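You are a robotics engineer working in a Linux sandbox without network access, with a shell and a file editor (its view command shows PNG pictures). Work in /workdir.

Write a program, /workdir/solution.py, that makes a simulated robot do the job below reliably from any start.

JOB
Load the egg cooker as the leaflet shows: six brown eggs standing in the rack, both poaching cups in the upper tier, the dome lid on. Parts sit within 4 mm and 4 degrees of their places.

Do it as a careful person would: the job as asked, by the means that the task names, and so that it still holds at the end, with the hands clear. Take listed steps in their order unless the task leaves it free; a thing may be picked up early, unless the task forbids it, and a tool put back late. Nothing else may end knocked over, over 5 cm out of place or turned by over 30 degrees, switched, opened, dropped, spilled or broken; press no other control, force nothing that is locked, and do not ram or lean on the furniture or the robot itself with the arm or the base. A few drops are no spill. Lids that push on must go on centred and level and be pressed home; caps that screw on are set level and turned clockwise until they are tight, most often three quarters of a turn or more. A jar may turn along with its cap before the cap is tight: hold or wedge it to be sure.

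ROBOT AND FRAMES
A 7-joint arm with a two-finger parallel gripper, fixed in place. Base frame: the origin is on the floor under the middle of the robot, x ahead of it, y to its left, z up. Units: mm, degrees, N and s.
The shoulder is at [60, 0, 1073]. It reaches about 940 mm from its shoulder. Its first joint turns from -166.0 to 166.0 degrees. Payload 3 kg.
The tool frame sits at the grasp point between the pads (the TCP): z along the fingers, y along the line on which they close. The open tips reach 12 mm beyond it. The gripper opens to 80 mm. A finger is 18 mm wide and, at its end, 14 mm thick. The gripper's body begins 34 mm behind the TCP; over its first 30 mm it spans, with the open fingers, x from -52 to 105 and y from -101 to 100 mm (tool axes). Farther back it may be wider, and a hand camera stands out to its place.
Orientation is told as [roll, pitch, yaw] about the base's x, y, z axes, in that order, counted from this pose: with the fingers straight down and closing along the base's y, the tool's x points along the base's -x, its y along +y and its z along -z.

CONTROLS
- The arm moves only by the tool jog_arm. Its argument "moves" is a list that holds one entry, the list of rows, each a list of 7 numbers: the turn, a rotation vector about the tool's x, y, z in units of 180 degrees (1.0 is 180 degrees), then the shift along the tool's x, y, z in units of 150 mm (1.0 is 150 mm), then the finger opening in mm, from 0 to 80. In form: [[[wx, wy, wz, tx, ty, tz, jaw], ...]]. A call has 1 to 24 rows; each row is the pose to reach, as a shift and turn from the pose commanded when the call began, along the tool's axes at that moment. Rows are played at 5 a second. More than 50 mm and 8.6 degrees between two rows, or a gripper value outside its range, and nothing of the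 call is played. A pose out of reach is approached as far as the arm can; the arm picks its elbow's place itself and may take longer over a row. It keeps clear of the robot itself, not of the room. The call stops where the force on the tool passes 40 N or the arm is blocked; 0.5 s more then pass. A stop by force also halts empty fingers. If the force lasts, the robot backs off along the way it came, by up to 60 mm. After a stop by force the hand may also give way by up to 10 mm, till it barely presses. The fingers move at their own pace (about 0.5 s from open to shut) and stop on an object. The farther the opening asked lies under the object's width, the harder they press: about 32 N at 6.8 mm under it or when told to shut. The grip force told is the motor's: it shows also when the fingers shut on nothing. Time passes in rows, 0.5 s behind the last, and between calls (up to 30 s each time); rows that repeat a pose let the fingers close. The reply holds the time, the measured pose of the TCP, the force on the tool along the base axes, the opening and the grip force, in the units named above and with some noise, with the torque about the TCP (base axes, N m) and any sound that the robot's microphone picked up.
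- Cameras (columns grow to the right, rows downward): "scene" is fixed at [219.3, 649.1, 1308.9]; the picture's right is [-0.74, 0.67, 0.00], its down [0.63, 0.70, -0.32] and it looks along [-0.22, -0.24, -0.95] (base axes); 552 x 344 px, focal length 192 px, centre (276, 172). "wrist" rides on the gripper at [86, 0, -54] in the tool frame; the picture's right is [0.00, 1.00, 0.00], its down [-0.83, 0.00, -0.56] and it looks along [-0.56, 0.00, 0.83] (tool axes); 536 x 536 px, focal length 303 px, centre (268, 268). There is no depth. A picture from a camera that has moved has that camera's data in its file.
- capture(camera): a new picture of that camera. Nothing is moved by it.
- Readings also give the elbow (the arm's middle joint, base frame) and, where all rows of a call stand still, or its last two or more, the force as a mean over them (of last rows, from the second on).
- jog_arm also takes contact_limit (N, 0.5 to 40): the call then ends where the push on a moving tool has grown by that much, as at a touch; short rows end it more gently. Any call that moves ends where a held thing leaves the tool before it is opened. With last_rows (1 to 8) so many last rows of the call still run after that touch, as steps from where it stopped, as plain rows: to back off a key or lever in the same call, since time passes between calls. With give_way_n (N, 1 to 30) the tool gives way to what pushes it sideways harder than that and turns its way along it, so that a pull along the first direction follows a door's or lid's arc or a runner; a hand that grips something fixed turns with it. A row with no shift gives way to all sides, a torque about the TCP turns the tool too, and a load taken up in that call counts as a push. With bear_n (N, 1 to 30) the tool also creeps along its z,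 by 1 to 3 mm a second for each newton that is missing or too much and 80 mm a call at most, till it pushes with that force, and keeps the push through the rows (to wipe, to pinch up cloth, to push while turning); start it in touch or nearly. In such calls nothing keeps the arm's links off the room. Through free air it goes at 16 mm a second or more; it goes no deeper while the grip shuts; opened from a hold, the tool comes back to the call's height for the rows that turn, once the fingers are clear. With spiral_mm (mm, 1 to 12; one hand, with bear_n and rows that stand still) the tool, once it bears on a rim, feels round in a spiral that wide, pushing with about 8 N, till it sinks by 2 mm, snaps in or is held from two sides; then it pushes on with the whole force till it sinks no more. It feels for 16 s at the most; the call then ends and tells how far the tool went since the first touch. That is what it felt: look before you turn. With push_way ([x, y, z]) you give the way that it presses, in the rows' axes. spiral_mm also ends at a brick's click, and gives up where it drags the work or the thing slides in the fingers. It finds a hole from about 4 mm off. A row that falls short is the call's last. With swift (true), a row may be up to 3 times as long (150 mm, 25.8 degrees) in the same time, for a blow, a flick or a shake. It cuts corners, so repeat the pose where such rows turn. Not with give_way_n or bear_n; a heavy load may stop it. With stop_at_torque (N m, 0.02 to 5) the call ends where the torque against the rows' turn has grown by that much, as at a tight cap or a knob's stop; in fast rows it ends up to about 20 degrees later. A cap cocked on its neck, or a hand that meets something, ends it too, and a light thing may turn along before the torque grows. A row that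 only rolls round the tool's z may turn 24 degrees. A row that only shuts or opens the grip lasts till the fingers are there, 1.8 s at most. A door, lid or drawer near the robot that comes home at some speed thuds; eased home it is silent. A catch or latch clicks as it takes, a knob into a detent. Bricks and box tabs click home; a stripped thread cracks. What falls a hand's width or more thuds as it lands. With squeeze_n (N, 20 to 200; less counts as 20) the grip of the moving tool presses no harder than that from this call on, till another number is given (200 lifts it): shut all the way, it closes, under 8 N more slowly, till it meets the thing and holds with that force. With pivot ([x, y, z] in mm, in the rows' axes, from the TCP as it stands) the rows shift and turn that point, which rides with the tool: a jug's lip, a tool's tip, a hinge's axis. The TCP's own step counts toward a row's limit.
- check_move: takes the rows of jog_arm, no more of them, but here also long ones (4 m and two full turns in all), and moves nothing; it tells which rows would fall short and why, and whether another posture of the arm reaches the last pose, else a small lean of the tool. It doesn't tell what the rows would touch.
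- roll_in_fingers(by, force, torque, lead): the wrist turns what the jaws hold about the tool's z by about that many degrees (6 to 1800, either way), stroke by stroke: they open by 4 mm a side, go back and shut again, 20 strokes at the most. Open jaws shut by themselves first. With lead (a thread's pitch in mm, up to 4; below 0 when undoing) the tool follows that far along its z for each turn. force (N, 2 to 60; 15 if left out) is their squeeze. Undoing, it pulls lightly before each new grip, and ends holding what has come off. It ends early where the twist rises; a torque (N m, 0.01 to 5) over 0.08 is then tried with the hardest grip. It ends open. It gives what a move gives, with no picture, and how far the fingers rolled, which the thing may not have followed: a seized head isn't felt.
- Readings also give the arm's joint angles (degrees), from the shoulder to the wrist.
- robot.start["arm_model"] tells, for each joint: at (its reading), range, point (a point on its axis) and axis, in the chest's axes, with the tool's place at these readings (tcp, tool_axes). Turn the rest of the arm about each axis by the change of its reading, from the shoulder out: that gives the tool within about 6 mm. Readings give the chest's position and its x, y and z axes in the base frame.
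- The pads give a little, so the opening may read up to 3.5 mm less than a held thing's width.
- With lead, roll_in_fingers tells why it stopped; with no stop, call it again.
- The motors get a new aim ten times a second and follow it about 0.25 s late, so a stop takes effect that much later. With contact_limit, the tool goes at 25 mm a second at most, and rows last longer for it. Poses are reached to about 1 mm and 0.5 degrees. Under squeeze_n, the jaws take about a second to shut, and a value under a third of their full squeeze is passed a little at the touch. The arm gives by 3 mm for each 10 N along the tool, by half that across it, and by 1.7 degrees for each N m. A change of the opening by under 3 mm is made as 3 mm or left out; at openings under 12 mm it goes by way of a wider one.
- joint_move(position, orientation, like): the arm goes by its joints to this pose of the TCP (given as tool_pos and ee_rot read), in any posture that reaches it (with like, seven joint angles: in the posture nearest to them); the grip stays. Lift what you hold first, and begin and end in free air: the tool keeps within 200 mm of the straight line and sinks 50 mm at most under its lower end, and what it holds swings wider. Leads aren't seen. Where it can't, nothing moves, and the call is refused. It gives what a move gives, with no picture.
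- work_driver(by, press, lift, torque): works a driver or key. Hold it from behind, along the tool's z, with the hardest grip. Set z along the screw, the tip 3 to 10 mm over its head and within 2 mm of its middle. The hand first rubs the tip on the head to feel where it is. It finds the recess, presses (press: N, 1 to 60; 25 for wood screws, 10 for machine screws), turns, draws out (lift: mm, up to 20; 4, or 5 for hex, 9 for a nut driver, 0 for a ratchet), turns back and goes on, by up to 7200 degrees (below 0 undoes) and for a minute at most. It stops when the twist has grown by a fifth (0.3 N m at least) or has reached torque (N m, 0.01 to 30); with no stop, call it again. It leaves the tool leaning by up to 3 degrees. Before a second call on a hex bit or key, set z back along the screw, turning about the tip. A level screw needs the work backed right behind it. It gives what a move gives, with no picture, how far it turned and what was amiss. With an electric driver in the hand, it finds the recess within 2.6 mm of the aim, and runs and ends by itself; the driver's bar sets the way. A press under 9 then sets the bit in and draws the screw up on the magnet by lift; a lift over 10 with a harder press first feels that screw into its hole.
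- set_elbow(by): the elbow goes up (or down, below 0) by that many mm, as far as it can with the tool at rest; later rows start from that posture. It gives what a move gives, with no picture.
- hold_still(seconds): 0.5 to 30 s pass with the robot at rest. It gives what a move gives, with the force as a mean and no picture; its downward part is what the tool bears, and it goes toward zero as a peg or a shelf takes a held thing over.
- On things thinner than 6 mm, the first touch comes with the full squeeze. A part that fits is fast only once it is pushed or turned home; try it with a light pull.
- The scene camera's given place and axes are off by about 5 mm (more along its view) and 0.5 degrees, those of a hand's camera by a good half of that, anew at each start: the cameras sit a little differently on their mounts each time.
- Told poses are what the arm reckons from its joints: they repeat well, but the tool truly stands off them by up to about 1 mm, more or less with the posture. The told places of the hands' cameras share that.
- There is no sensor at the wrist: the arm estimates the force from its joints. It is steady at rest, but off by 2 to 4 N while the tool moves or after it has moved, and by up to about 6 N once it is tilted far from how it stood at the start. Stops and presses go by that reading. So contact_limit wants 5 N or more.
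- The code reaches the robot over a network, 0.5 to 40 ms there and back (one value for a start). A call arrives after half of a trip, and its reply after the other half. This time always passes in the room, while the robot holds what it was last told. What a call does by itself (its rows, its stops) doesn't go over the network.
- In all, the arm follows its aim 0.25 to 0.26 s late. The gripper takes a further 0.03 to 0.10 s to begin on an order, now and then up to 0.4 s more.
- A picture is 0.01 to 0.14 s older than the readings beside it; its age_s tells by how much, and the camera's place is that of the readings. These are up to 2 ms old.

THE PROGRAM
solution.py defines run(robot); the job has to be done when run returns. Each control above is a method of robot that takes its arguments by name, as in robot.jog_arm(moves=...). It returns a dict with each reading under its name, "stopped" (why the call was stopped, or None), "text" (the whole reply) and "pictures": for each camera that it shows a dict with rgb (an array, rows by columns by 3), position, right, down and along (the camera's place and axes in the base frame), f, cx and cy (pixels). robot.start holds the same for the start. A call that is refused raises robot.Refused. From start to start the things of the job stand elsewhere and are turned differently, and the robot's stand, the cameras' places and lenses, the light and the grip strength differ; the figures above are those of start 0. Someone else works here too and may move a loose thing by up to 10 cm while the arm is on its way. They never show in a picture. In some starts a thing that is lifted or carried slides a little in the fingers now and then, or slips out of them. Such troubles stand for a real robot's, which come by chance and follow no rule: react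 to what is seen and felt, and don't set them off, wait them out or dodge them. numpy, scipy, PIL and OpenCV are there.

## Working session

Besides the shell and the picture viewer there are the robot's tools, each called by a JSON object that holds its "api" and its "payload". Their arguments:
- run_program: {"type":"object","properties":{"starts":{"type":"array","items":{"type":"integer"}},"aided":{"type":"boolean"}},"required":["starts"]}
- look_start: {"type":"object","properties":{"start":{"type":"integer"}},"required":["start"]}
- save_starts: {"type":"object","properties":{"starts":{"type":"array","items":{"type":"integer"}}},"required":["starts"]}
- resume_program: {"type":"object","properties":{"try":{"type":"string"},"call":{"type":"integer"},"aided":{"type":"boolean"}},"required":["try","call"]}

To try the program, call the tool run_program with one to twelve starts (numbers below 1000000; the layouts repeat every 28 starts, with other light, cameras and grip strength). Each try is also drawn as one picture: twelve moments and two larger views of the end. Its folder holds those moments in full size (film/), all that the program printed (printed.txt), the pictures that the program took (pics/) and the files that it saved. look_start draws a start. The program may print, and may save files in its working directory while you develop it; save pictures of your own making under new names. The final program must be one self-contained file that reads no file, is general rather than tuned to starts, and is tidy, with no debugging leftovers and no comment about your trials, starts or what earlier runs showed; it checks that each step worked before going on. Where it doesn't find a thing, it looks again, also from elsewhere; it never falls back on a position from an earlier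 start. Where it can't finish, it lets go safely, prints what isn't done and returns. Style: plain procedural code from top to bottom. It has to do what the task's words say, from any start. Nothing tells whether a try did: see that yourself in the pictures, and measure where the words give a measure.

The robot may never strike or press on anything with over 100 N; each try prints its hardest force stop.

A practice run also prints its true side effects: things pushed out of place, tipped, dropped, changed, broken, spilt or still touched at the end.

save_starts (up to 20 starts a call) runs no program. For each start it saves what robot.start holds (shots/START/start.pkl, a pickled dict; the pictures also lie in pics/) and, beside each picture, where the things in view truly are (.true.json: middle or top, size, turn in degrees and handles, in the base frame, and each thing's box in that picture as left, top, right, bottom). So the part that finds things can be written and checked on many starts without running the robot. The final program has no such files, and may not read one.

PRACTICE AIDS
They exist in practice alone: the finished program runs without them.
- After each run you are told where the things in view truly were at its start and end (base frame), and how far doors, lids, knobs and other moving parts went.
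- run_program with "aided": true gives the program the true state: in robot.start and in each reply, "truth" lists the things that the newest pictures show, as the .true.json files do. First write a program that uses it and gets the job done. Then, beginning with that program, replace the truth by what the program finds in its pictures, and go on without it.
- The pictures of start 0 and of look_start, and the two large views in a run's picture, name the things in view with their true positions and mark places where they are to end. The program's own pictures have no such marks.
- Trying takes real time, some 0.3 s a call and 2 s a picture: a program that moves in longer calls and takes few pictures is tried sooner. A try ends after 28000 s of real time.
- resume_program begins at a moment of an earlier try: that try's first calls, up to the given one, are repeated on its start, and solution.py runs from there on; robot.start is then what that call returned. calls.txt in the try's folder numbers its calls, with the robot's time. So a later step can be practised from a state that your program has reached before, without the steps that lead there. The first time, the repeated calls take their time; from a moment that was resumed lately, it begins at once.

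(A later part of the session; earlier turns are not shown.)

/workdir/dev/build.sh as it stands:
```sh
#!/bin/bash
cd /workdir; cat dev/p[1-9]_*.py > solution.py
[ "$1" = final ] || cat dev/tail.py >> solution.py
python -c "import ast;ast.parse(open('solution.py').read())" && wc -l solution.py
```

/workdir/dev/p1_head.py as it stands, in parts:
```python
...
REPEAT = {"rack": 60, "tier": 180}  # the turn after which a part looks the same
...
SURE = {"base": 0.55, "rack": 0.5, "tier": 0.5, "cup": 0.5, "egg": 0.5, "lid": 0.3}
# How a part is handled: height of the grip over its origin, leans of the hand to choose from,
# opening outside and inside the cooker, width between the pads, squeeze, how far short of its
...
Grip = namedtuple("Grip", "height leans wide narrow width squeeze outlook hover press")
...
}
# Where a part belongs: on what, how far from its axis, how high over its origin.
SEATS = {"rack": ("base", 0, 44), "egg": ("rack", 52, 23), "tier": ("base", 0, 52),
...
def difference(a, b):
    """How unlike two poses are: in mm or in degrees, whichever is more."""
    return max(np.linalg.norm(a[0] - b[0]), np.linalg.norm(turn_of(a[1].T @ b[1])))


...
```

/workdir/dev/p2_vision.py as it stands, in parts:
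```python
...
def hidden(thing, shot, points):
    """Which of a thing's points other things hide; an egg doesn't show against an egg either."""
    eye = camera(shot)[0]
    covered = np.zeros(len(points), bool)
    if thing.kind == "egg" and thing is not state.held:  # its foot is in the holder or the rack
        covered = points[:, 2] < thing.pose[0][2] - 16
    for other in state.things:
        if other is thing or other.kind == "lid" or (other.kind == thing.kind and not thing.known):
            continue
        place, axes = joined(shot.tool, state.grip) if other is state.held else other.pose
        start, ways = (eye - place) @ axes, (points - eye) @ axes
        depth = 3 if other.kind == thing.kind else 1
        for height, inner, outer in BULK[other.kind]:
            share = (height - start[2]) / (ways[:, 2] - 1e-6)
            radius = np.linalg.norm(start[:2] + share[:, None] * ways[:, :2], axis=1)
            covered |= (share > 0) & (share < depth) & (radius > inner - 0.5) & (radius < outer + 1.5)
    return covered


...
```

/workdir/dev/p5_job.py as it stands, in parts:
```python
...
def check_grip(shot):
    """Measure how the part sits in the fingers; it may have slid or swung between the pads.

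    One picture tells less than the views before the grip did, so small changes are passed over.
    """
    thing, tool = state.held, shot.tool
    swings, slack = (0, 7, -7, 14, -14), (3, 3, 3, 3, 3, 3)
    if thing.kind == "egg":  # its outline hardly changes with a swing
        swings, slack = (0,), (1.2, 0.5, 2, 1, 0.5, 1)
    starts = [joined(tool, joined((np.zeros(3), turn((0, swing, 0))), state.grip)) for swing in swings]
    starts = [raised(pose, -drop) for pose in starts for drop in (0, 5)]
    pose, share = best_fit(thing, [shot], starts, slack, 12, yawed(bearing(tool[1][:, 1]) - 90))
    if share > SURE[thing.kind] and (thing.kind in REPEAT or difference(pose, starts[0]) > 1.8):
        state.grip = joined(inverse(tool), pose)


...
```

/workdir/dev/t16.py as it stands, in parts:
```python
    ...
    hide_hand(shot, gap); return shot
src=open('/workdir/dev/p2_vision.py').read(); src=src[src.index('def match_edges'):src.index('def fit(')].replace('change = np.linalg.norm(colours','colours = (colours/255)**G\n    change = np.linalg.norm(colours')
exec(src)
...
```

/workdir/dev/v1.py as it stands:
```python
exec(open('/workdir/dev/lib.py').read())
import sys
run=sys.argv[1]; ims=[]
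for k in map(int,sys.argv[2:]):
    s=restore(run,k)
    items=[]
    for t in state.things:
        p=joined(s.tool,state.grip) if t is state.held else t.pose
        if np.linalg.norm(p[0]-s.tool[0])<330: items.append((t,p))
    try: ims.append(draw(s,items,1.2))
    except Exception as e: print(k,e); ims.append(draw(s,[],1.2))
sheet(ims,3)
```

```bash
cd /workdir; cat > dev/show.sh <<'E'
#!/bin/bash
# key lines of a run's log
for d in "$@"; do echo "== $d"; grep -E "MISFIT|STOP|SLIP|MOVED|PUTBACK|REFOUND|False|None|SOUND|CENTRE|end cpu" /workdir/runs/$d/log.txt | sed -e 's/yaw -\?[0-9.]* tilt/tilt/; s/yaw - //' | cut -c1-175; done
E
chmod +x dev/show.sh; dev/show.sh 016_start7; for s in 7 8; do awk '/study tier/{p=1} p' runs/016_start$s/log.txt | cut -c1-170; done
```

```text
== 016_start7
 103.3 #15 study rack 0 (60, 34) [362.6 585.2 783.5] tilt(-0.0 -0.1) ERR (0.6 0.2 0.0) yaw 0.3 truetilt 0 share 0.75 MISFIT 1.1 0.6
 176.9 #24 study egg 0 (205, 0) [409.2 608.1 806.3] tilt(1.8 0.3) ERR (0.2 0.1 -0.7) truetilt 2 share 0.86 MISFIT 0.7 1.8
 239.9 #33 study egg 60 (285, 0) [366.5 637.6 805.9] tilt(-0.1 1.6) ERR (0.5 0.6 -1.1) truetilt 1 share 0.93 MISFIT 1.1 1.6
 301.9 #42 study egg 120 (345, 0) [319.5 615.1 806.3] tilt(-0.9 0.7) ERR (0.5 0.1 -0.7) truetilt 1 share 0.80 MISFIT 0.6 1.1
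 367.1 #51 study egg 180 (225, 0) [315.4 563.4 806.2] tilt(0.1 0.3) ERR (0.4 0.4 -0.8) truetilt 1 share 0.89 MISFIT 0.3 0.3
 428.4 #60 study egg 240 (285, 0) [358.3 534.3 806.4] tilt(0.8 -0.9) ERR (0.3 0.3 -0.6) truetilt 0 share 0.89 MISFIT 0.5 1.2
 482.4 #69 study egg 300 (255, 0) [405.7 556.5 806.4] tilt(-0.5 -1.4) ERR (0.7 -0.5 -0.6) truetilt 2 share 0.85 MISFIT 0.3 1.5
 502.9 #75 inspect rack 0 [362.2 586.1 783.2] tilt(0.0 0.0) ERR (0.2 0.1 -0.3) yaw -0.3 truetilt 0 MISFIT 1.5 0.0
 502.9 #75 inspect egg 60 [366.3 638.0 806.2] tilt(0.6 1.2) ERR (0.3 0.0 -0.8) truetilt 1 MISFIT 0.2 1.3
 502.9 #75 inspect egg 240 [358.2 534.4 806.2] tilt(1.7 -0.8) ERR (0.2 0.4 -0.8) truetilt 1 MISFIT 0.2 1.9
 502.9 #75 inspect egg 300 [405.3 556.6 806.3] tilt(-1.0 -1.1) ERR (0.3 -0.4 -0.7) truetilt 2 MISFIT 0.3 1.5
 502.9 #75 inspect egg 0 [409.3 608.9 806.4] tilt(1.2 0.2) ERR (0.3 -0.1 -0.6) truetilt 2 MISFIT 0.4 1.2
 502.9 #75 inspect egg 120 [319.2 615.4 806.4] tilt(0.6 1.0) ERR (0.2 0.4 -0.6) truetilt 1 MISFIT 0.1 1.2
 502.9 #75 inspect egg 180 [315.3 563.6 806.1] tilt(1.5 0.1) ERR (0.3 0.6 -0.9) truetilt 1 MISFIT 0.1 1.5
 532.8 #79   support base False [362.1 584.8 739.3] tilt(0.0 -0.0) ERR (1.1 -0.2 -0.7) yaw -0.3 truetilt 0 share 0.00
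 552.2 #81 study tier 0 (60, 34) [361.8 585.5 791.9] tilt(-0.1 -0.2) ERR (0.7 0.4 0.4) yaw -0.7 truetilt 0 share 0.83 MISFIT 1.0 0.4
 561.7 #83 MOVED? poaching cup [611.0, 297.0, 762.0] -41.0 0 74
 593.2 #88   support tier False [361.6 585.3 791.9] tilt(-0.1 -0.2) ERR (0.5 0.1 0.4) yaw -0.7 truetilt 0 share 0.46
 612.3 #90 study cup 0 (325, 0) [325.5 611.3 845.6] tilt(0.2 -0.3) ERR (0.5 0.2 0.1) truetilt 0 share 0.90 MISFIT 1.1 0.3
 641.1 #94   support tier False [362.1 585.3 791.9] tilt(-0.1 -0.2) ERR (1.0 0.2 0.4) yaw -0.6 truetilt 0 share 0.50
 658.9 #96 study cup 180 (325, 0) [399.4 560.5 845.9] tilt(-0.8 0.2) ERR (0.2 0.5 0.4) truetilt 0 share 0.93 MISFIT 1.1 0.8
 685.8 #102 inspect tier 0 [361.7 585.2 791.6] tilt(-0.1 -0.1) ERR (0.6 0.1 0.1) yaw -0.6 truetilt 0 MISFIT 0.6 0.3
 685.8 #102 inspect cup 180 [398.8 560.1 846.0] tilt(-0.1 0.1) ERR (-0.3 0.2 0.5) truetilt 0 MISFIT 0.9 0.1
 685.8 #102 inspect cup 0 [325.5 611.0 845.9] tilt(-0.3 0.1) ERR (0.5 0.0 0.4) truetilt 0 MISFIT 0.9 0.3
 710.8 #105   support tier False [361.7 585.2 791.6] tilt(-0.1 -0.1) ERR (0.6 0.1 0.1) yaw -0.6 truetilt 0 share 0.28
 715.1 #107   support tier False [361.7 585.4 791.6] tilt(-0.1 -0.1) ERR (0.6 0.3 0.1) yaw -0.5 truetilt 0 share 0.38
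 716.5 #108   support tier False [361.7 585.4 791.6] tilt(-0.1 -0.1) ERR (0.6 0.3 0.1) yaw -0.5 truetilt 0 share 0.49
 734.9 #110 study lid 0 (60, 25) [362.3 586.6 862.6] tilt(0.2 0.2) ERR (0.4 -0.3 0.6) truetilt 0 share 0.46 MISFIT 1.7 0.3
 737.8 #110 end cpu 56
 517.1 #77 study tier 0 (35, 34) [517.0 349.1 747.5] yaw 157.0 tilt(0.0 0.1) ERR (1.0 0.1 0.0) yaw -0.0 truetilt 0 share 0.97 
 524.0 #77   lower 0.1 [-0.  -0.2  0.1] [-0.7, -2.5, 1.1] spin 178
 531.0 #78   support base True [362.1 584.8 739.3] yaw -34.3 tilt(0.0 -0.0) ERR (1.1 -0.2 -0.7) yaw -0.3 truetilt 0 share 1.00
 532.8 #79   grip tier [-52.1  -0.2  77.2] [362.8 585.0 850.8] yaw 145.3 tilt(-0.1 -0.2) ERR (0.7 -0.2 0.3) yaw -0.7 truetilt 0 share 0.86 gap 11.8
 532.8 #79   support base False [362.1 584.8 739.3] yaw -34.3 tilt(0.0 -0.0) ERR (1.1 -0.2 -0.7) yaw -0.3 truetilt 0 share 0.00
 539.8 #79   lower 0.7 [0.2 0.4 0.7] [-1.5, -3.3, 3.0] spin 141
 552.2 #81 study tier 0 (60, 34) [361.8 585.5 791.9] yaw 145.3 tilt(-0.1 -0.2) ERR (0.7 0.4 0.4) yaw -0.7 truetilt 0 share 0.83 MISFIT 1.0 0.4
 561.7 #83 MOVED? poaching cup [611.0, 297.0, 762.0] -41.0 0 74
 578.5 #86 study cup 0 (255, 0) [611.0 296.1 747.9] yaw -0.0 tilt(0.3 0.3) ERR (0.1 -0.8 0.4) yaw - truetilt 0 share 1.00 
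 583.5 #86   lower 0.9 [-0.2  0.3  0.9] [0.4, -0.8, 0.8] spin 47
 592.0 #87   support tier True [361.6 585.3 791.9] yaw 145.3 tilt(-0.1 -0.2) ERR (0.5 0.1 0.4) yaw -0.7 truetilt 0 share 0.80
 593.2 #88   grip cup [ 0.3 -0.1 29.9] [325.4 609.7 880.1] yaw 64.6 tilt(-0.2 -0.1) ERR (0.4 -0.4 -0.4) yaw - truetilt 0 share 0.90 gap 57.4
 593.2 #88   support tier False [361.6 585.3 791.9] yaw 145.3 tilt(-0.1 -0.2) ERR (0.5 0.1 0.4) yaw -0.7 truetilt 0 share 0.46
 599.3 #88   lower -0.2 [ 0.5  0.4 -0.2] [0.1, -2.0, 2.4] spin 73
 612.3 #90 study cup 0 (325, 0) [325.5 611.3 845.6] yaw 64.1 tilt(0.2 -0.3) ERR (0.5 0.2 0.1) yaw - truetilt 0 share 0.90 MISFIT 1.1 0.3
 621.8 #92 study cup 180 (245, 0) [616.7 221.6 747.9] yaw -0.0 tilt(0.2 0.0) ERR (0.8 -0.4 0.4) yaw - truetilt 0 share 1.00 
 631.0 #92   lower -0.7 [-0.3  0.6 -0.7] [-0.2, -1.6, 0.5] spin 43
 639.9 #93   support tier True [362.1 585.3 791.9] yaw 145.4 tilt(-0.1 -0.2) ERR (1.0 0.2 0.4) yaw -0.6 truetilt 0 share 0.71
 641.1 #94   grip cup [ 0.3 -0.1 29.8] [398.6 560.2 880.7] yaw 79.5 tilt(-0.2 0.1) ERR (0.5 0.3 0.2) yaw - truetilt 0 share 0.97 gap 57.1
 641.1 #94   support tier False [362.1 585.3 791.9] yaw 145.4 tilt(-0.1 -0.2) ERR (1.0 0.2 0.4) yaw -0.6 truetilt 0 share 0.50
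 645.5 #94   lower 0.0 [-0.   0.6  0. ] [1.3, -1.2, 0.6] spin 86
 658.9 #96 study cup 180 (325, 0) [399.4 560.5 845.9] yaw 79.4 tilt(-0.8 0.2) ERR (0.2 0.5 0.4) yaw - truetilt 0 share 0.93 MISFIT 1.1 0.8
 685.8 #102 inspect tier 0 [361.7 585.2 791.6] yaw 145.4 tilt(-0.1 -0.1) ERR (0.6 0.1 0.1) yaw -0.6 truetilt 0 MISFIT 0.6 0.3
 685.8 #102 inspect cup 180 [398.8 560.1 846.0] yaw 79.4 tilt(-0.1 0.1) ERR (-0.3 0.2 0.5) yaw - truetilt 0 MISFIT 0.9 0.1
 685.8 #102 inspect cup 0 [325.5 611.0 845.9] yaw 64.1 tilt(-0.3 0.1) ERR (0.5 0.0 0.4) yaw - truetilt 0 MISFIT 0.9 0.3
 698.1 #104 study lid 0 (40, 25) [658.3 501.8 749.2] yaw -0.0 tilt(0.4 -0.0) ERR (0.6 0.8 1.2) yaw - truetilt 0 share 0.75 
 703.1 #104   lower -0.5 [ 0.1  0.5 -0.5] [-0.7, -0.3, 0.0] spin 180
 710.8 #105   support tier False [361.7 585.2 791.6] yaw 145.4 tilt(-0.1 -0.1) ERR (0.6 0.1 0.1) yaw -0.6 truetilt 0 share 0.28
 713.1 #106   support tier True [361.7 585.4 791.6] yaw 145.5 tilt(-0.1 -0.1) ERR (0.6 0.3 0.1) yaw -0.5 truetilt 0 share 0.56
 715.1 #107   grip lid [-34.1   0.1  69.3] [361.2 583.2 908.7] yaw 22.8 tilt(-0.6 -0.6) ERR (-0.2 -1.2 -1.3) yaw - truetilt 0 share 0.56 gap 30.7
 715.1 #107   support tier False [361.7 585.4 791.6] yaw 145.5 tilt(-0.1 -0.1) ERR (0.6 0.3 0.1) yaw -0.5 truetilt 0 share 0.38
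 716.5 #108   grip lid [-34.1   0.1  69.3] [361.7 585.1 911.4] yaw 22.7 tilt(-0.3 0.1) ERR (-0.5 -0.9 -1.6) yaw - truetilt 1 share 0.59 gap 30.7
 716.5 #108   support tier False [361.7 585.4 791.6] yaw 145.5 tilt(-0.1 -0.1) ERR (0.6 0.3 0.1) yaw -0.5 truetilt 0 share 0.49
 721.4 #108   lower -1.1 [ 0.6 -0.  -1.1] [-1.3, -1.0, 0.5] spin 180
 734.9 #110 study lid 0 (60, 25) [362.3 586.6 862.6] yaw 22.4 tilt(0.2 0.2) ERR (0.4 -0.3 0.6) yaw - truetilt 0 share 0.46 MISFIT 1.7 0.3
 737.8 #110 end cpu 56
 557.1 #88 study tier 0 (40, 34) [475.2 376.3 748.1] yaw 155.8 tilt(0.2 -0.3) ERR (0.3 0.0 0.6) yaw -0.2 truetilt 0 share 0.95 
 562.5 #88   lower 0.3 [ 0.  -0.3  0.3] [-0.9, -0.2, 0.3] spin 178
 569.5 #89   support base True [357.0 600.1 739.9] yaw -44.1 tilt(0.0 -0.0) ERR (0.0 -0.9 -0.1) yaw -0.1 truetilt 0 share 1.00
 571.4 #90   grip tier [-51.5   0.1  77.4] [358.0 600.2 852.5] yaw 135.8 tilt(-0.5 0.1) ERR (0.6 -0.8 -0.0) yaw -0.2 truetilt 0 share 0.87 gap 11.7
 571.4 #90   support base False [357.0 600.1 739.9] yaw -44.1 tilt(0.0 -0.0) ERR (0.0 -0.9 -0.1) yaw -0.1 truetilt 0 share 0.00
 578.9 #90   lower -0.3 [-0.3  0.3 -0.3] [0.0, -1.3, 1.6] spin 136
 591.8 #92 study tier 0 (65, 34) [356.7 601.1 791.6] yaw 135.8 tilt(0.2 -0.5) ERR (0.8 -0.4 0.1) yaw -0.2 truetilt 0 share 0.83 MISFIT 1.0 0.5
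 608.1 #94 study cup 0 (255, 0) [642.5 317.7 747.9] yaw -0.0 tilt(0.2 0.2) ERR (0.6 -1.3 0.4) yaw - truetilt 0 share 1.00 
 613.3 #94   lower -0.0 [-0.2  0.5 -0. ] [-0.7, -0.9, 0.5] spin 46
 621.9 #95   support tier True [356.4 601.4 791.6] yaw 135.8 tilt(0.2 -0.5) ERR (0.6 -0.1 0.1) yaw -0.2 truetilt 0 share 0.67
 623.1 #96   grip cup [ 0.4  0.1 30.1] [326.1 632.1 880.7] yaw 54.5 tilt(-0.1 0.1) ERR (1.1 -0.9 -0.8) yaw - truetilt 0 share 0.90 gap 56.9
 623.1 #96   support tier True [356.8 601.1 791.6] yaw 135.7 tilt(0.2 -0.5) ERR (0.9 -0.4 0.1) yaw -0.3 truetilt 0 share 0.56
 631.5 #96   lower -0.3 [ 0.2  0.1 -0.3] [-0.9, -0.9, 0.4] spin 63
 644.6 #98 study cup 0 (315, 0) [325.2 632.2 846.0] yaw 54.8 tilt(0.0 -0.1) ERR (1.2 0.1 0.5) yaw - truetilt 0 share 0.98 MISFIT 0.5 0.1
 654.0 #100 study cup 180 (250, 0) [572.4 245.9 748.1] yaw 0.0 tilt(0.6 0.1) ERR (0.6 -1.1 0.6) yaw - truetilt 0 share 0.98 
 662.9 #100   lower 0.1 [ 0.1 -0.2  0.1] [-0.9, -1.1, 1.0] spin 44
 671.1 #101   support tier True [356.7 601.7 791.6] yaw 135.7 tilt(0.2 -0.5) ERR (0.8 0.3 0.1) yaw -0.3 truetilt 0 share 0.69
 672.4 #102   grip cup [-0.4  0.2 29.9] [387.7 570.5 880.8] yaw 63.8 tilt(0.1 -0.2) ERR (0.7 -0.6 -0.7) yaw - truetilt 1 share 0.79 gap 57.3
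 672.4 #102   support tier False [356.7 601.7 791.6] yaw 135.7 tilt(0.2 -0.5) ERR (0.8 0.3 0.1) yaw -0.3 truetilt 0 share 0.44
 677.0 #102   lower 0.2 [0.2 0.3 0.2] [1.6, -0.7, 1.0] spin 73
 690.6 #104 study cup 180 (315, 0) [388.7 571.3 845.6] yaw 63.8 tilt(-0.7 -0.1) ERR (0.6 0.2 0.1) yaw - truetilt 0 share 1.00 MISFIT 0.6 0.7
 717.3 #110 inspect tier 0 [356.7 601.1 791.9] yaw 135.8 tilt(0.2 -0.1) ERR (0.8 0.1 0.4) yaw -0.2 truetilt 0 MISFIT 1.0 0.2
 717.3 #110 inspect cup 0 [325.3 632.1 846.2] yaw 54.8 tilt(-0.1 -0.1) ERR (1.2 0.1 0.7) yaw - truetilt 0 MISFIT 0.5 0.1
 717.3 #110 inspect cup 180 [388.2 571.0 846.1] yaw 63.8 tilt(-0.1 0.2) ERR (0.2 0.1 0.6) yaw - truetilt 0 MISFIT 0.6 0.2
 729.9 #112 study lid 0 (40, 25) [620.2 525.2 749.2] yaw -0.0 tilt(0.3 -0.0) ERR (0.4 -0.8 1.2) yaw - truetilt 0 share 0.84 
 735.3 #112   lower 0.0 [-0.1  0.   0. ] [-2.5, -2.2, 2.9] spin 177
 743.0 #113   support tier False [356.7 601.1 791.9] yaw 135.8 tilt(0.2 -0.1) ERR (0.8 0.1 0.4) yaw -0.2 truetilt 0 share 0.38
 745.2 #114   support tier True [356.5 601.5 791.9] yaw 135.8 tilt(0.2 -0.1) ERR (0.6 0.4 0.4) yaw -0.2 truetilt 0 share 0.53
 747.3 #115   grip lid [-33.9  -0.7  70.3] [356.0 600.7 909.8] yaw 24.8 tilt(-0.5 -0.3) ERR (-0.4 -0.5 -1.2) yaw - truetilt 0 share 0.69 gap 30.9
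 747.3 #115   support tier False [356.5 601.5 791.9] yaw 135.8 tilt(0.2 -0.1) ERR (0.6 0.4 0.4) yaw -0.2 truetilt 0 share 0.38
 748.8 #116   grip lid [-33.9  -0.7  70.3] [356.5 600.8 911.6] yaw 24.8 tilt(0.1 -0.1) ERR (-0.4 -0.2 -1.4) yaw - truetilt 1 share 0.70 gap 30.9
 748.8 #116   support tier False [356.5 601.5 791.9] yaw 135.8 tilt(0.2 -0.1) ERR (0.6 0.4 0.4) yaw -0.2 truetilt 0 share 0.40
 753.8 #116   lower -1.3 [-0.4  0.2 -1.3] [-1.3, -1.3, 0.9] spin 181
 767.5 #118 study lid 0 (65, 25) [357.2 602.2 862.6] yaw 24.9 tilt(0.3 0.2) ERR (0.4 -0.6 0.6) yaw - truetilt 0 share 0.55 MISFIT 1.2 0.4
 769.8 #118 end cpu 60
```

View /workdir/runs/016_start7/film.png

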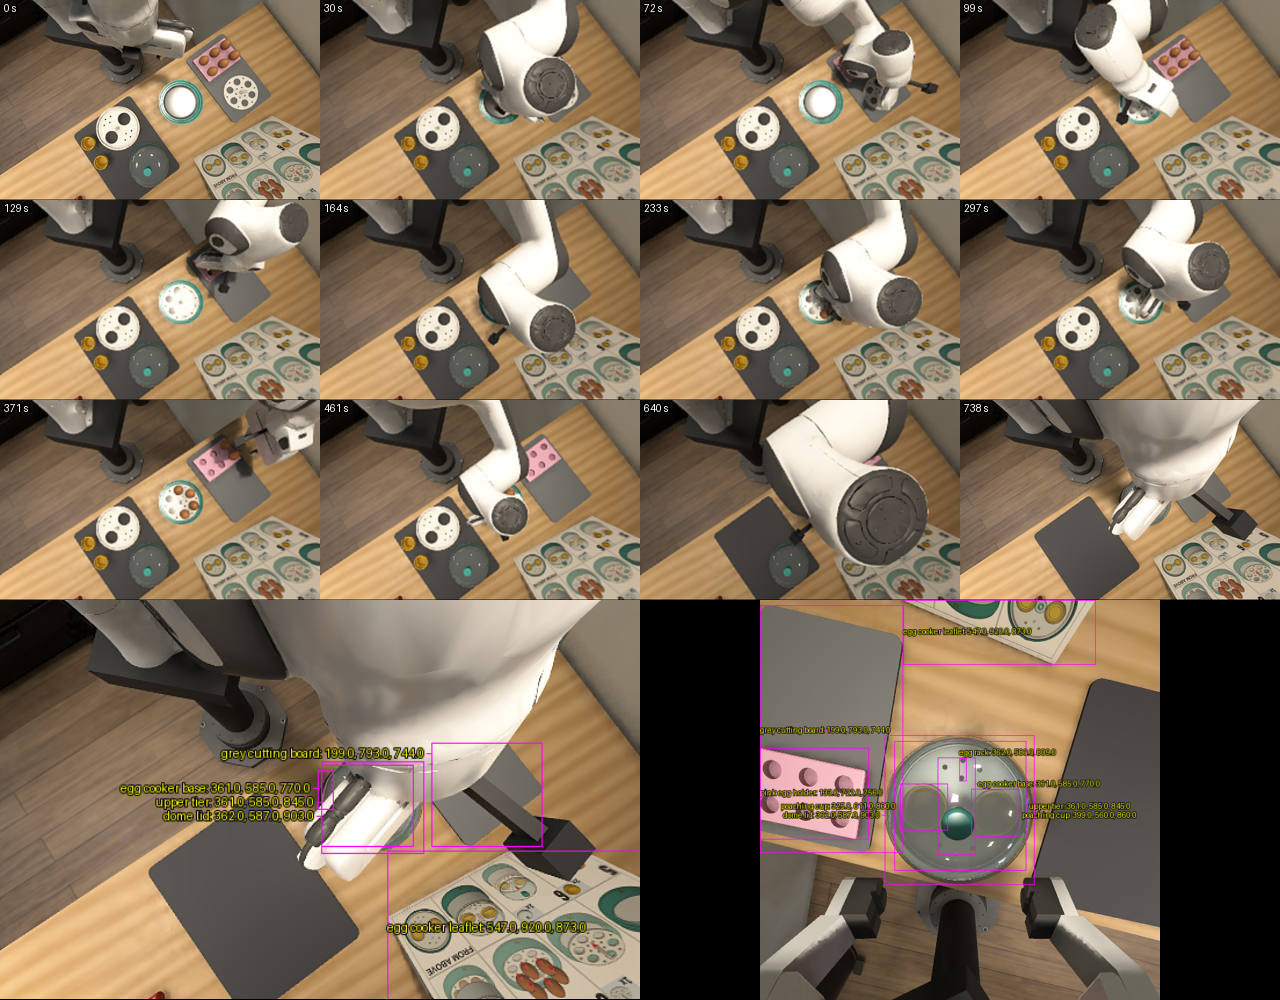

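```bash
cd /workdir; python dev/v1.py 016_start7 87 88 105 106 107 110
```

```text
(no output)
```

View /workdir/dev/m.png

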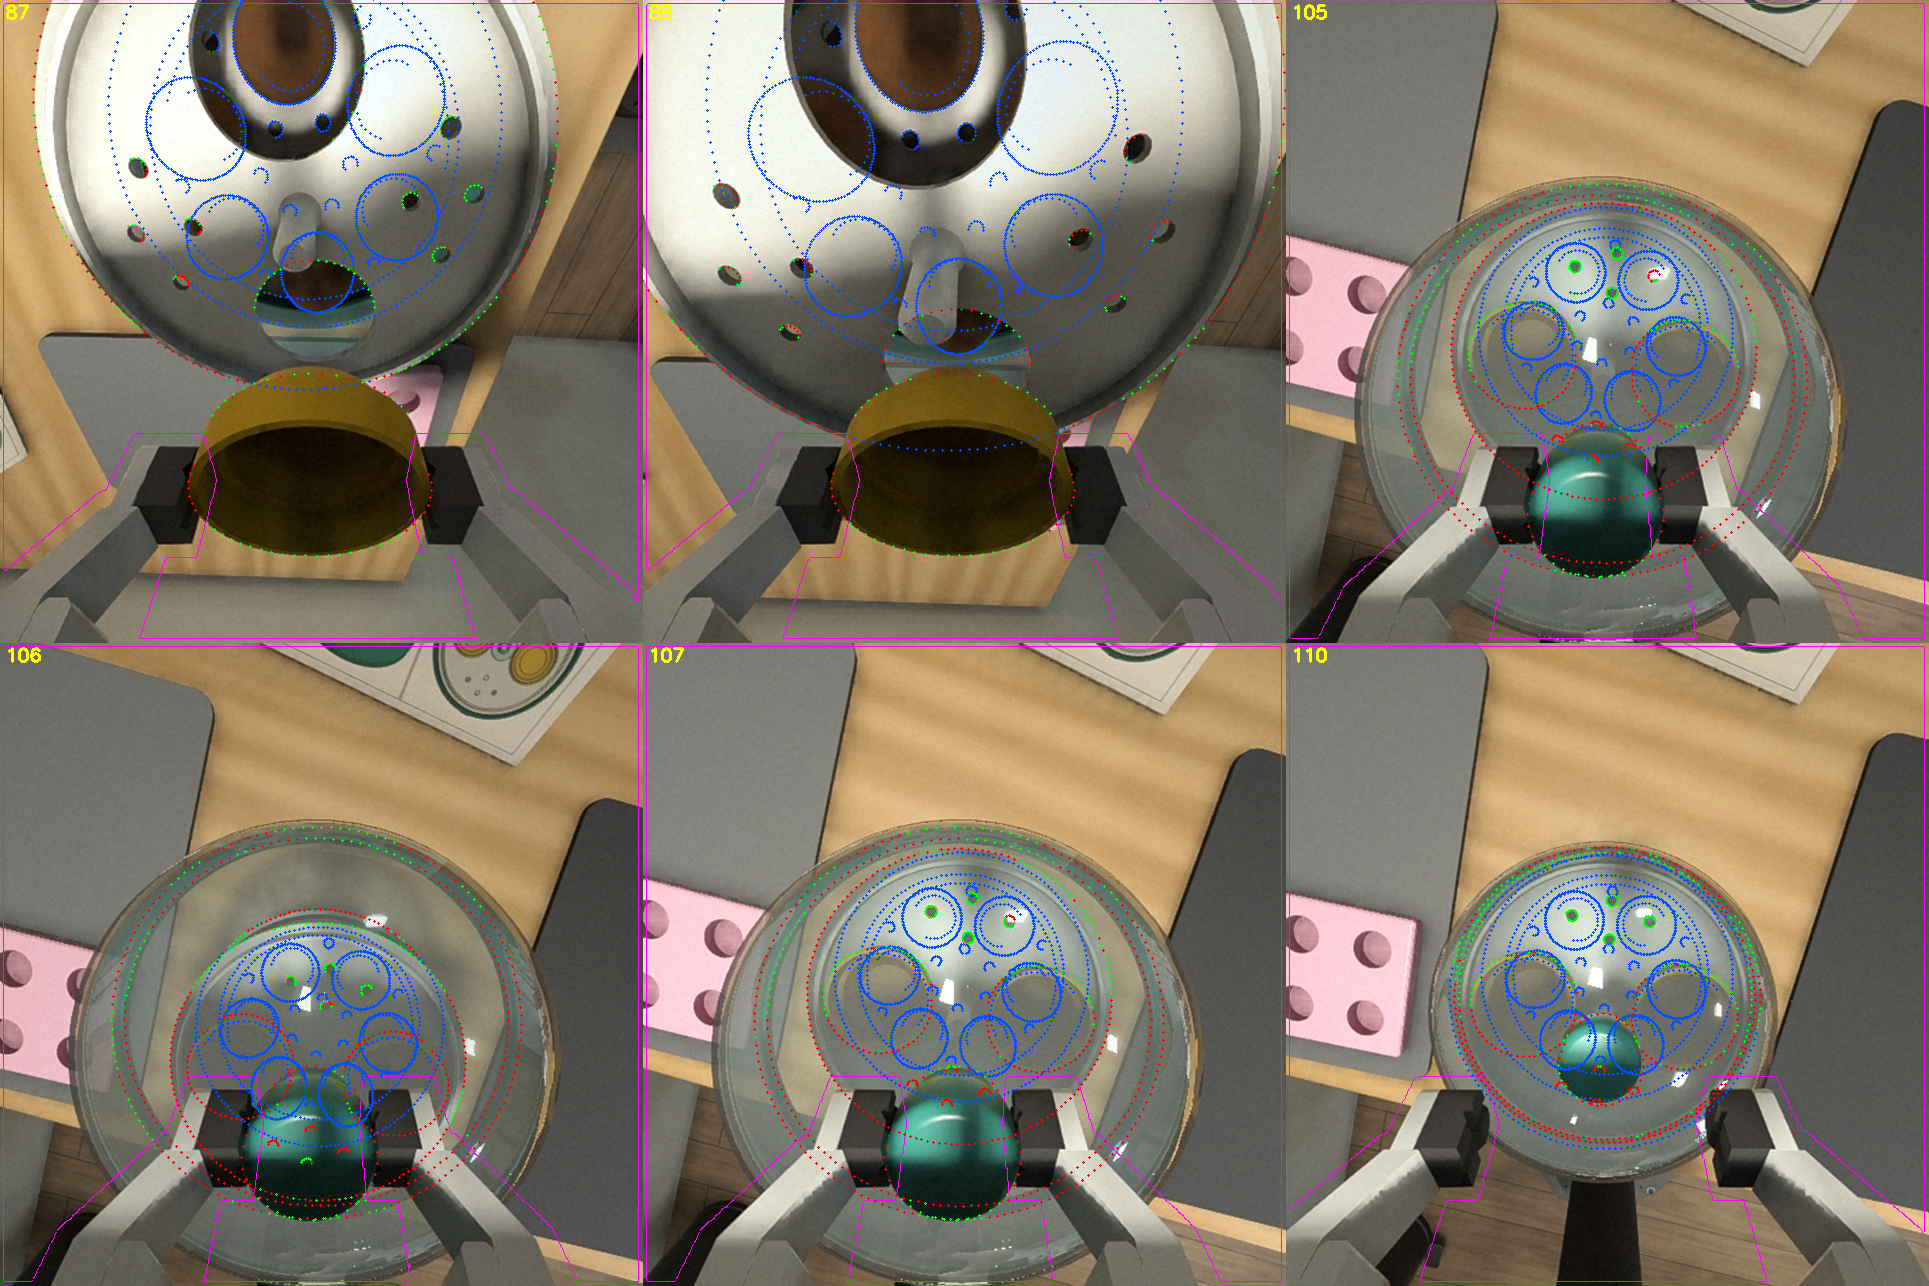

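```bash
cd /workdir; python - <<'E'
def rep(a,b):
    global s
    assert s.count(a)==1,(s.count(a),a)
    s=s.replace(a,b)
p='/workdir/dev/p1_head.py'; s=open(p).read()
a=s.index("# How a part is handled"); b=s.index("# Where a part belongs")
s=s[:a]+'''Grip = namedtuple("Grip", [
    "height",   # of the grip over the part's origin
    "leans",    # of the hand, to choose from
    "wide",     # opening outside the cooker
    "narrow",   # opening inside it
    "width",    # between the pads
    "squeeze",
    "doubt",    # a slide in the fingers that seems smaller than this is passed over
    "outlook",  # how far short of the seat and how high over it the cooker is checked
    "hover",    # the height from which the part is lowered
    "press",    # how far the arm goes on after the touch, to press it home
])
GRIPS = {
    "rack": Grip(33, (34, 42, 50), 50, 40, 11.5, 40, 0, (0, 28), 28, 1),
    "egg": Grip(1, (0, 12, 24), 54, 47, 39.7, 20, 1.8, (0, 70), 25, 2.5),
    "tier": Grip(93, (34, 42), 50, 40, 11.5, 60, 0, (125, 60), 60, 2),
    "cup": Grip(30, (0, 12, 24), 76, 68, 57, 20, 2, (0, 100), 35, 1.5),
    "lid": Grip(75, (25, 35, 45), 60, 60, 31, 60, 4, (120, 50), 50, 4),
}
'''+s[b:]
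open(p,'w').write(s)
p='/workdir/dev/p2_vision.py'; s=open(p).read()
rep('''other is thing or other.kind == "lid" or (''','''other is thing or (''')
open(p,'w').write(s)
p='/workdir/dev/p5_job.py'; s=open(p).read()
rep('''(thing.kind in REPEAT or difference(pose, starts[0]) > 1.8)''','''difference(pose, starts[0]) > GRIPS[thing.kind].doubt''')
rep('''swung between the pads.

    One picture tells less than the views before the grip did, so small changes are passed over.
    """''','''swung between the pads."""''')
open(p,'w').write(s)
E
dev/build.sh
```

```text
1104 solution.py
```

{"api": "run_program", "payload": {"starts": [9,10,11,12,13,14,15,16], "aided": true}}

```text
start 9: the program ran to its end; ended at 738 s after 393 calls; force stops 0; side effects: none; picture: runs/017_start9/film.png
truly, at the start (base frame, mm): egg cooker base middle [358.0, 577.0, 770.0], turned -42.0 degrees; egg rack middle [270.0, 840.0, 773.0], turned -35.0 degrees; brown egg middle [67.0, 734.0, 783.0], turned -47.0 degrees; brown egg middle [109.0, 689.0, 783.0], turned -47.0 degrees; brown egg middle [152.0, 644.0, 783.0], turned -48.0 degrees; brown egg middle [112.0, 777.0, 783.0], turned -47.0 degrees; brown egg middle [154.0, 732.0, 783.0], turned -47.0 degrees; brown egg middle [197.0, 687.0, 783.0], turned -47.0 degrees; upper tier middle [490.0, 376.0, 801.0], turned -22.0 degrees; poaching cup middle [592.0, 250.0, 762.0], turned -42.0 degrees; poaching cup middle [659.0, 325.0, 762.0], turned -42.0 degrees; dome lid middle [630.0, 531.0, 789.0], turned -42.0 degrees; black cutting board middle [602.0, 417.0, 744.0], turned -42.0 degrees
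truly, at the end (base frame, mm): egg cooker base middle [358.0, 577.0, 770.0], turned -42.0 degrees; egg rack middle [358.0, 578.0, 809.0], turned -42.0 degrees; upper tier middle [358.0, 578.0, 845.0], turned -42.0 degrees; poaching cup middle [391.0, 547.0, 860.0], turned 24.0 degrees; poaching cup middle [325.0, 607.0, 860.0], turned 21.0 degrees; dome lid middle [358.0, 577.0, 903.0], turned -18.0 degrees; pink egg holder middle [132.0, 710.0, 756.0], turned -47.0 degrees; grey cutting board middle [205.0, 779.0, 744.0], turned -47.0 degrees; black cutting board middle [602.0, 417.0, 744.0], turned -42.0 degrees
The egg cooker is loaded.

start 10: the program ran to its end; ended at 763 s after 398 calls; force stops 0; side effects: none; picture: runs/017_start10/film.png
truly, at the start (base frame, mm): egg cooker base middle [414.0, 620.0, 770.0], turned -28.0 degrees; egg rack middle [268.0, 851.0, 773.0], turned -34.0 degrees; brown egg middle [66.0, 743.0, 783.0], turned -47.0 degrees; brown egg middle [109.0, 698.0, 783.0], turned -47.0 degrees; brown egg middle [152.0, 654.0, 783.0], turned -47.0 degrees; brown egg middle [110.0, 786.0, 783.0], turned -47.0 degrees; brown egg middle [154.0, 741.0, 783.0], turned -47.0 degrees; brown egg middle [197.0, 697.0, 783.0], turned -47.0 degrees; upper tier middle [515.0, 356.0, 801.0], turned -25.0 degrees; poaching cup middle [611.0, 225.0, 762.0], turned -45.0 degrees; poaching cup middle [681.0, 296.0, 762.0], turned -45.0 degrees; dome lid middle [661.0, 503.0, 789.0], turned -45.0 degrees; pink egg holder middle [131.0, 719.0, 756.0], turned -46.0 degrees
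truly, at the end (base frame, mm): egg cooker base middle [414.0, 620.0, 770.0], turned -28.0 degrees; egg rack middle [416.0, 621.0, 809.0], turned -88.0 degrees; upper tier middle [414.0, 620.0, 845.0], turned -28.0 degrees; poaching cup middle [453.0, 599.0, 860.0], turned 42.0 degrees; poaching cup middle [376.0, 641.0, 860.0], turned 36.0 degrees; dome lid middle [414.0, 620.0, 903.0], turned -24.0 degrees; egg cooker leaflet middle [663.0, 860.0, 873.0], turned -36.0 degrees; grey cutting board middle [203.0, 789.0, 744.0], turned -46.0 degrees; pink egg holder middle [131.0, 720.0, 756.0], turned -46.0 degrees
The egg cooker is loaded.

start 11: the program ran to its end; ended at 777 s after 404 calls; force stops 0; side effects: none; picture: runs/017_start11/film.png
truly, at the start (base frame, mm): egg cooker base middle [393.0, 603.0, 770.0], turned -42.0 degrees; egg rack middle [281.0, 835.0, 773.0], turned -37.0 degrees; brown egg middle [74.0, 736.0, 783.0], turned -49.0 degrees; brown egg middle [115.0, 689.0, 783.0], turned -49.0 degrees; brown egg middle [156.0, 643.0, 783.0], turned -49.0 degrees; brown egg middle [121.0, 777.0, 783.0], turned -49.0 degrees; brown egg middle [162.0, 730.0, 783.0], turned -49.0 degrees; brown egg middle [203.0, 684.0, 783.0], turned -49.0 degrees; upper tier middle [502.0, 366.0, 801.0], turned -24.0 degrees; poaching cup middle [599.0, 237.0, 762.0], turned -44.0 degrees; poaching cup middle [669.0, 309.0, 762.0], turned -44.0 degrees; dome lid middle [647.0, 516.0, 789.0], turned -44.0 degrees; pink egg holder middle [139.0, 710.0, 756.0], turned -49.0 degrees; grey cutting board middle [214.0, 775.0, 744.0], turned -49.0 degrees
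truly, at the end (base frame, mm): egg rack middle [393.0, 603.0, 809.0], turned -42.0 degrees; upper tier middle [395.0, 602.0, 845.0], turned -43.0 degrees; poaching cup middle [427.0, 572.0, 860.0], turned 18.0 degrees; poaching cup middle [363.0, 631.0, 860.0], turned 26.0 degrees; dome lid middle [649.0, 517.0, 789.0], turned -43.0 degrees
Stopped: the cooker was not found again. Not done: lid.

start 12: the program ran to its end; ended at 795 s after 396 calls; force stops 0; side effects: none; picture: runs/017_start12/film.png
truly, at the start (base frame, mm): egg cooker base middle [403.0, 590.0, 770.0], turned -26.0 degrees; egg rack middle [269.0, 858.0, 773.0], turned -32.0 degrees; brown egg middle [70.0, 744.0, 783.0], turned -45.0 degrees; brown egg middle [115.0, 701.0, 783.0], turned -45.0 degrees; brown egg middle [159.0, 658.0, 783.0], turned -45.0 degrees; brown egg middle [114.0, 789.0, 783.0], turned -45.0 degrees; brown egg middle [158.0, 745.0, 783.0], turned -45.0 degrees; brown egg middle [202.0, 702.0, 783.0], turned -45.0 degrees; upper tier middle [522.0, 359.0, 801.0], turned -28.0 degrees; poaching cup middle [611.0, 224.0, 762.0], turned -48.0 degrees; poaching cup middle [685.0, 291.0, 762.0], turned -48.0 degrees; dome lid middle [675.0, 499.0, 789.0], turned -48.0 degrees; pink egg holder middle [136.0, 723.0, 756.0], turned -44.0 degrees
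truly, at the end (base frame, mm): egg cooker base middle [403.0, 590.0, 770.0], turned -26.0 degrees; egg rack middle [404.0, 590.0, 809.0], turned -86.0 degrees; brown egg middle [408.0, 538.0, 807.0], turned -17.0 degrees; brown egg middle [447.0, 620.0, 807.0], turned -114.0 degrees; brown egg middle [400.0, 642.0, 807.0], turned -113.0 degrees; brown egg middle [451.0, 567.0, 807.0], turned -71.0 degrees; upper tier middle [403.0, 590.0, 845.0], turned -26.0 degrees; poaching cup middle [363.0, 608.0, 860.0], turned 41.0 degrees; poaching cup middle [685.0, 291.0, 762.0], turned -48.0 degrees; dome lid middle [675.0, 499.0, 789.0], turned -48.0 degrees
Stopped: no cup was found. Not done: cup, lid.

start 13: the program ran to its end; ended at 740 s after 394 calls; force stops 0; side effects: none; picture: runs/017_start13/film.png
truly, at the start (base frame, mm): egg cooker base middle [396.0, 630.0, 770.0], turned -57.0 degrees; egg rack middle [268.0, 851.0, 773.0], turned -35.0 degrees; brown egg middle [65.0, 745.0, 783.0], turned -47.0 degrees; brown egg middle [107.0, 700.0, 783.0], turned -48.0 degrees; brown egg middle [150.0, 655.0, 783.0], turned -48.0 degrees; brown egg middle [110.0, 788.0, 783.0], turned -47.0 degrees; brown egg middle [152.0, 743.0, 783.0], turned -47.0 degrees; brown egg middle [195.0, 698.0, 783.0], turned -47.0 degrees; upper tier middle [501.0, 387.0, 801.0], turned -28.0 degrees; poaching cup middle [590.0, 252.0, 762.0], turned -48.0 degrees; poaching cup middle [664.0, 319.0, 762.0], turned -48.0 degrees; dome lid middle [656.0, 526.0, 789.0], turned -48.0 degrees; black cutting board middle [616.0, 417.0, 744.0], turned -48.0 degrees
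truly, at the end (base frame, mm): egg cooker base middle [396.0, 630.0, 770.0], turned -57.0 degrees; egg rack middle [397.0, 631.0, 809.0], turned -58.0 degrees; upper tier middle [397.0, 631.0, 845.0], turned -57.0 degrees; poaching cup middle [420.0, 595.0, 860.0], turned 3.0 degrees; poaching cup middle [373.0, 669.0, 860.0], turned -6.0 degrees; dome lid middle [396.0, 631.0, 903.0], turned -24.0 degrees; grey cutting board middle [203.0, 790.0, 744.0], turned -47.0 degrees; pink egg holder middle [130.0, 722.0, 756.0], turned -47.0 degrees; egg cooker leaflet middle [694.0, 857.0, 873.0], turned -49.0 degrees; black cutting board middle [616.0, 417.0, 744.0], turned -48.0 degrees
The egg cooker is loaded.

start 14: the program ran to its end; ended at 773 s after 403 calls; force stops 0; side effects: none; picture: runs/017_start14/film.png
truly, at the start (base frame, mm): egg cooker base middle [347.0, 600.0, 770.0], turned -50.0 degrees; egg rack middle [260.0, 850.0, 773.0], turned -34.0 degrees; brown egg middle [58.0, 743.0, 783.0], turned -47.0 degrees; brown egg middle [101.0, 698.0, 783.0], turned -47.0 degrees; brown egg middle [143.0, 653.0, 783.0], turned -47.0 degrees; brown egg middle [103.0, 786.0, 783.0], turned -47.0 degrees; brown egg middle [145.0, 741.0, 783.0], turned -47.0 degrees; brown egg middle [188.0, 696.0, 783.0], turned -47.0 degrees; upper tier middle [492.0, 384.0, 801.0], turned -28.0 degrees; poaching cup middle [581.0, 248.0, 762.0], turned -48.0 degrees; poaching cup middle [655.0, 315.0, 762.0], turned -48.0 degrees; dome lid middle [647.0, 523.0, 789.0], turned -48.0 degrees; pink egg holder middle [123.0, 719.0, 756.0], turned -46.0 degrees
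truly, at the end (base frame, mm): egg cooker base middle [347.0, 600.0, 770.0], turned -50.0 degrees; egg rack middle [347.0, 601.0, 809.0], turned -50.0 degrees; brown egg middle [399.0, 611.0, 807.0], turned 150.0 degrees; upper tier middle [348.0, 600.0, 845.0], turned -50.0 degrees; poaching cup middle [376.0, 567.0, 860.0], turned 3.0 degrees; poaching cup middle [319.0, 634.0, 860.0], turned 1.0 degrees; dome lid middle [349.0, 601.0, 903.0], turned -20.0 degrees; pink egg holder middle [123.0, 720.0, 756.0], turned -46.0 degrees; grey cutting board middle [195.0, 788.0, 744.0], turned -46.0 degrees
The egg cooker is loaded.

start 15: the program ran to its end; ended at 887 s after 467 calls; force stops 0; side effects: none; picture: runs/017_start15/film.png
truly, at the start (base frame, mm): egg cooker base middle [361.0, 604.0, 770.0], turned -55.0 degrees; egg rack middle [257.0, 859.0, 773.0], turned -32.0 degrees; brown egg middle [58.0, 745.0, 783.0], turned -45.0 degrees; brown egg middle [103.0, 701.0, 783.0], turned -45.0 degrees; brown egg middle [147.0, 658.0, 783.0], turned -45.0 degrees; brown egg middle [102.0, 789.0, 783.0], turned -45.0 degrees; brown egg middle [146.0, 746.0, 783.0], turned -45.0 degrees; brown egg middle [190.0, 702.0, 783.0], turned -45.0 degrees; upper tier middle [494.0, 391.0, 801.0], turned -28.0 degrees; poaching cup middle [584.0, 255.0, 762.0], turned -48.0 degrees; poaching cup middle [658.0, 323.0, 762.0], turned -48.0 degrees; dome lid middle [648.0, 531.0, 789.0], turned -48.0 degrees
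truly, at the end (base frame, mm): egg cooker base middle [361.0, 604.0, 770.0], turned -55.0 degrees; egg rack middle [361.0, 604.0, 809.0], turned -55.0 degrees; brown egg middle [413.0, 609.0, 807.0], turned -39.0 degrees; upper tier middle [361.0, 603.0, 845.0], turned -54.0 degrees; poaching cup middle [386.0, 568.0, 860.0], turned 6.0 degrees; poaching cup middle [335.0, 639.0, 860.0], turned 3.0 degrees; dome lid middle [361.0, 602.0, 903.0], turned -24.0 degrees; pink egg holder middle [125.0, 725.0, 756.0], turned -44.0 degrees; grey cutting board middle [194.0, 795.0, 744.0], turned -44.0 degrees; black cutting board middle [609.0, 421.0, 744.0], turned -48.0 degrees
The egg cooker is loaded.

start 16: the program ran to its end; ended at 758 s after 396 calls; force stops 0; side effects: none; picture: runs/017_start16/film.png
truly, at the start (base frame, mm): egg cooker base middle [361.0, 577.0, 770.0], turned -50.0 degrees; egg rack middle [275.0, 839.0, 773.0], turned -30.0 degrees; brown egg middle [81.0, 716.0, 783.0], turned -43.0 degrees; brown egg middle [127.0, 675.0, 783.0], turned -43.0 degrees; brown egg middle [173.0, 633.0, 783.0], turned -43.0 degrees; brown egg middle [122.0, 762.0, 783.0], turned -43.0 degrees; brown egg middle [168.0, 721.0, 783.0], turned -43.0 degrees; brown egg middle [214.0, 679.0, 783.0], turned -43.0 degrees; upper tier middle [503.0, 369.0, 801.0], turned -24.0 degrees; poaching cup middle [601.0, 239.0, 762.0], turned -44.0 degrees; poaching cup middle [670.0, 311.0, 762.0], turned -44.0 degrees; dome lid middle [648.0, 518.0, 789.0], turned -44.0 degrees; pink egg holder middle [148.0, 698.0, 756.0], turned -42.0 degrees
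truly, at the end (base frame, mm): egg cooker base middle [432.0, 644.0, 770.0], turned -52.0 degrees; egg rack middle [432.0, 646.0, 809.0], turned -53.0 degrees; upper tier middle [432.0, 645.0, 845.0], turned -52.0 degrees; poaching cup middle [459.0, 611.0, 860.0], turned 11.0 degrees; poaching cup middle [406.0, 680.0, 860.0], turned 5.0 degrees; dome lid middle [432.0, 646.0, 903.0], turned -25.0 degrees; egg cooker leaflet middle [529.0, 945.0, 873.0], turned -38.0 degrees; grey cutting board middle [215.0, 772.0, 744.0], turned -42.0 degrees; pink egg holder middle [148.0, 699.0, 756.0], turned -42.0 degrees; black cutting board middle [616.0, 406.0, 744.0], turned -44.0 degrees
The egg cooker is loaded.
```

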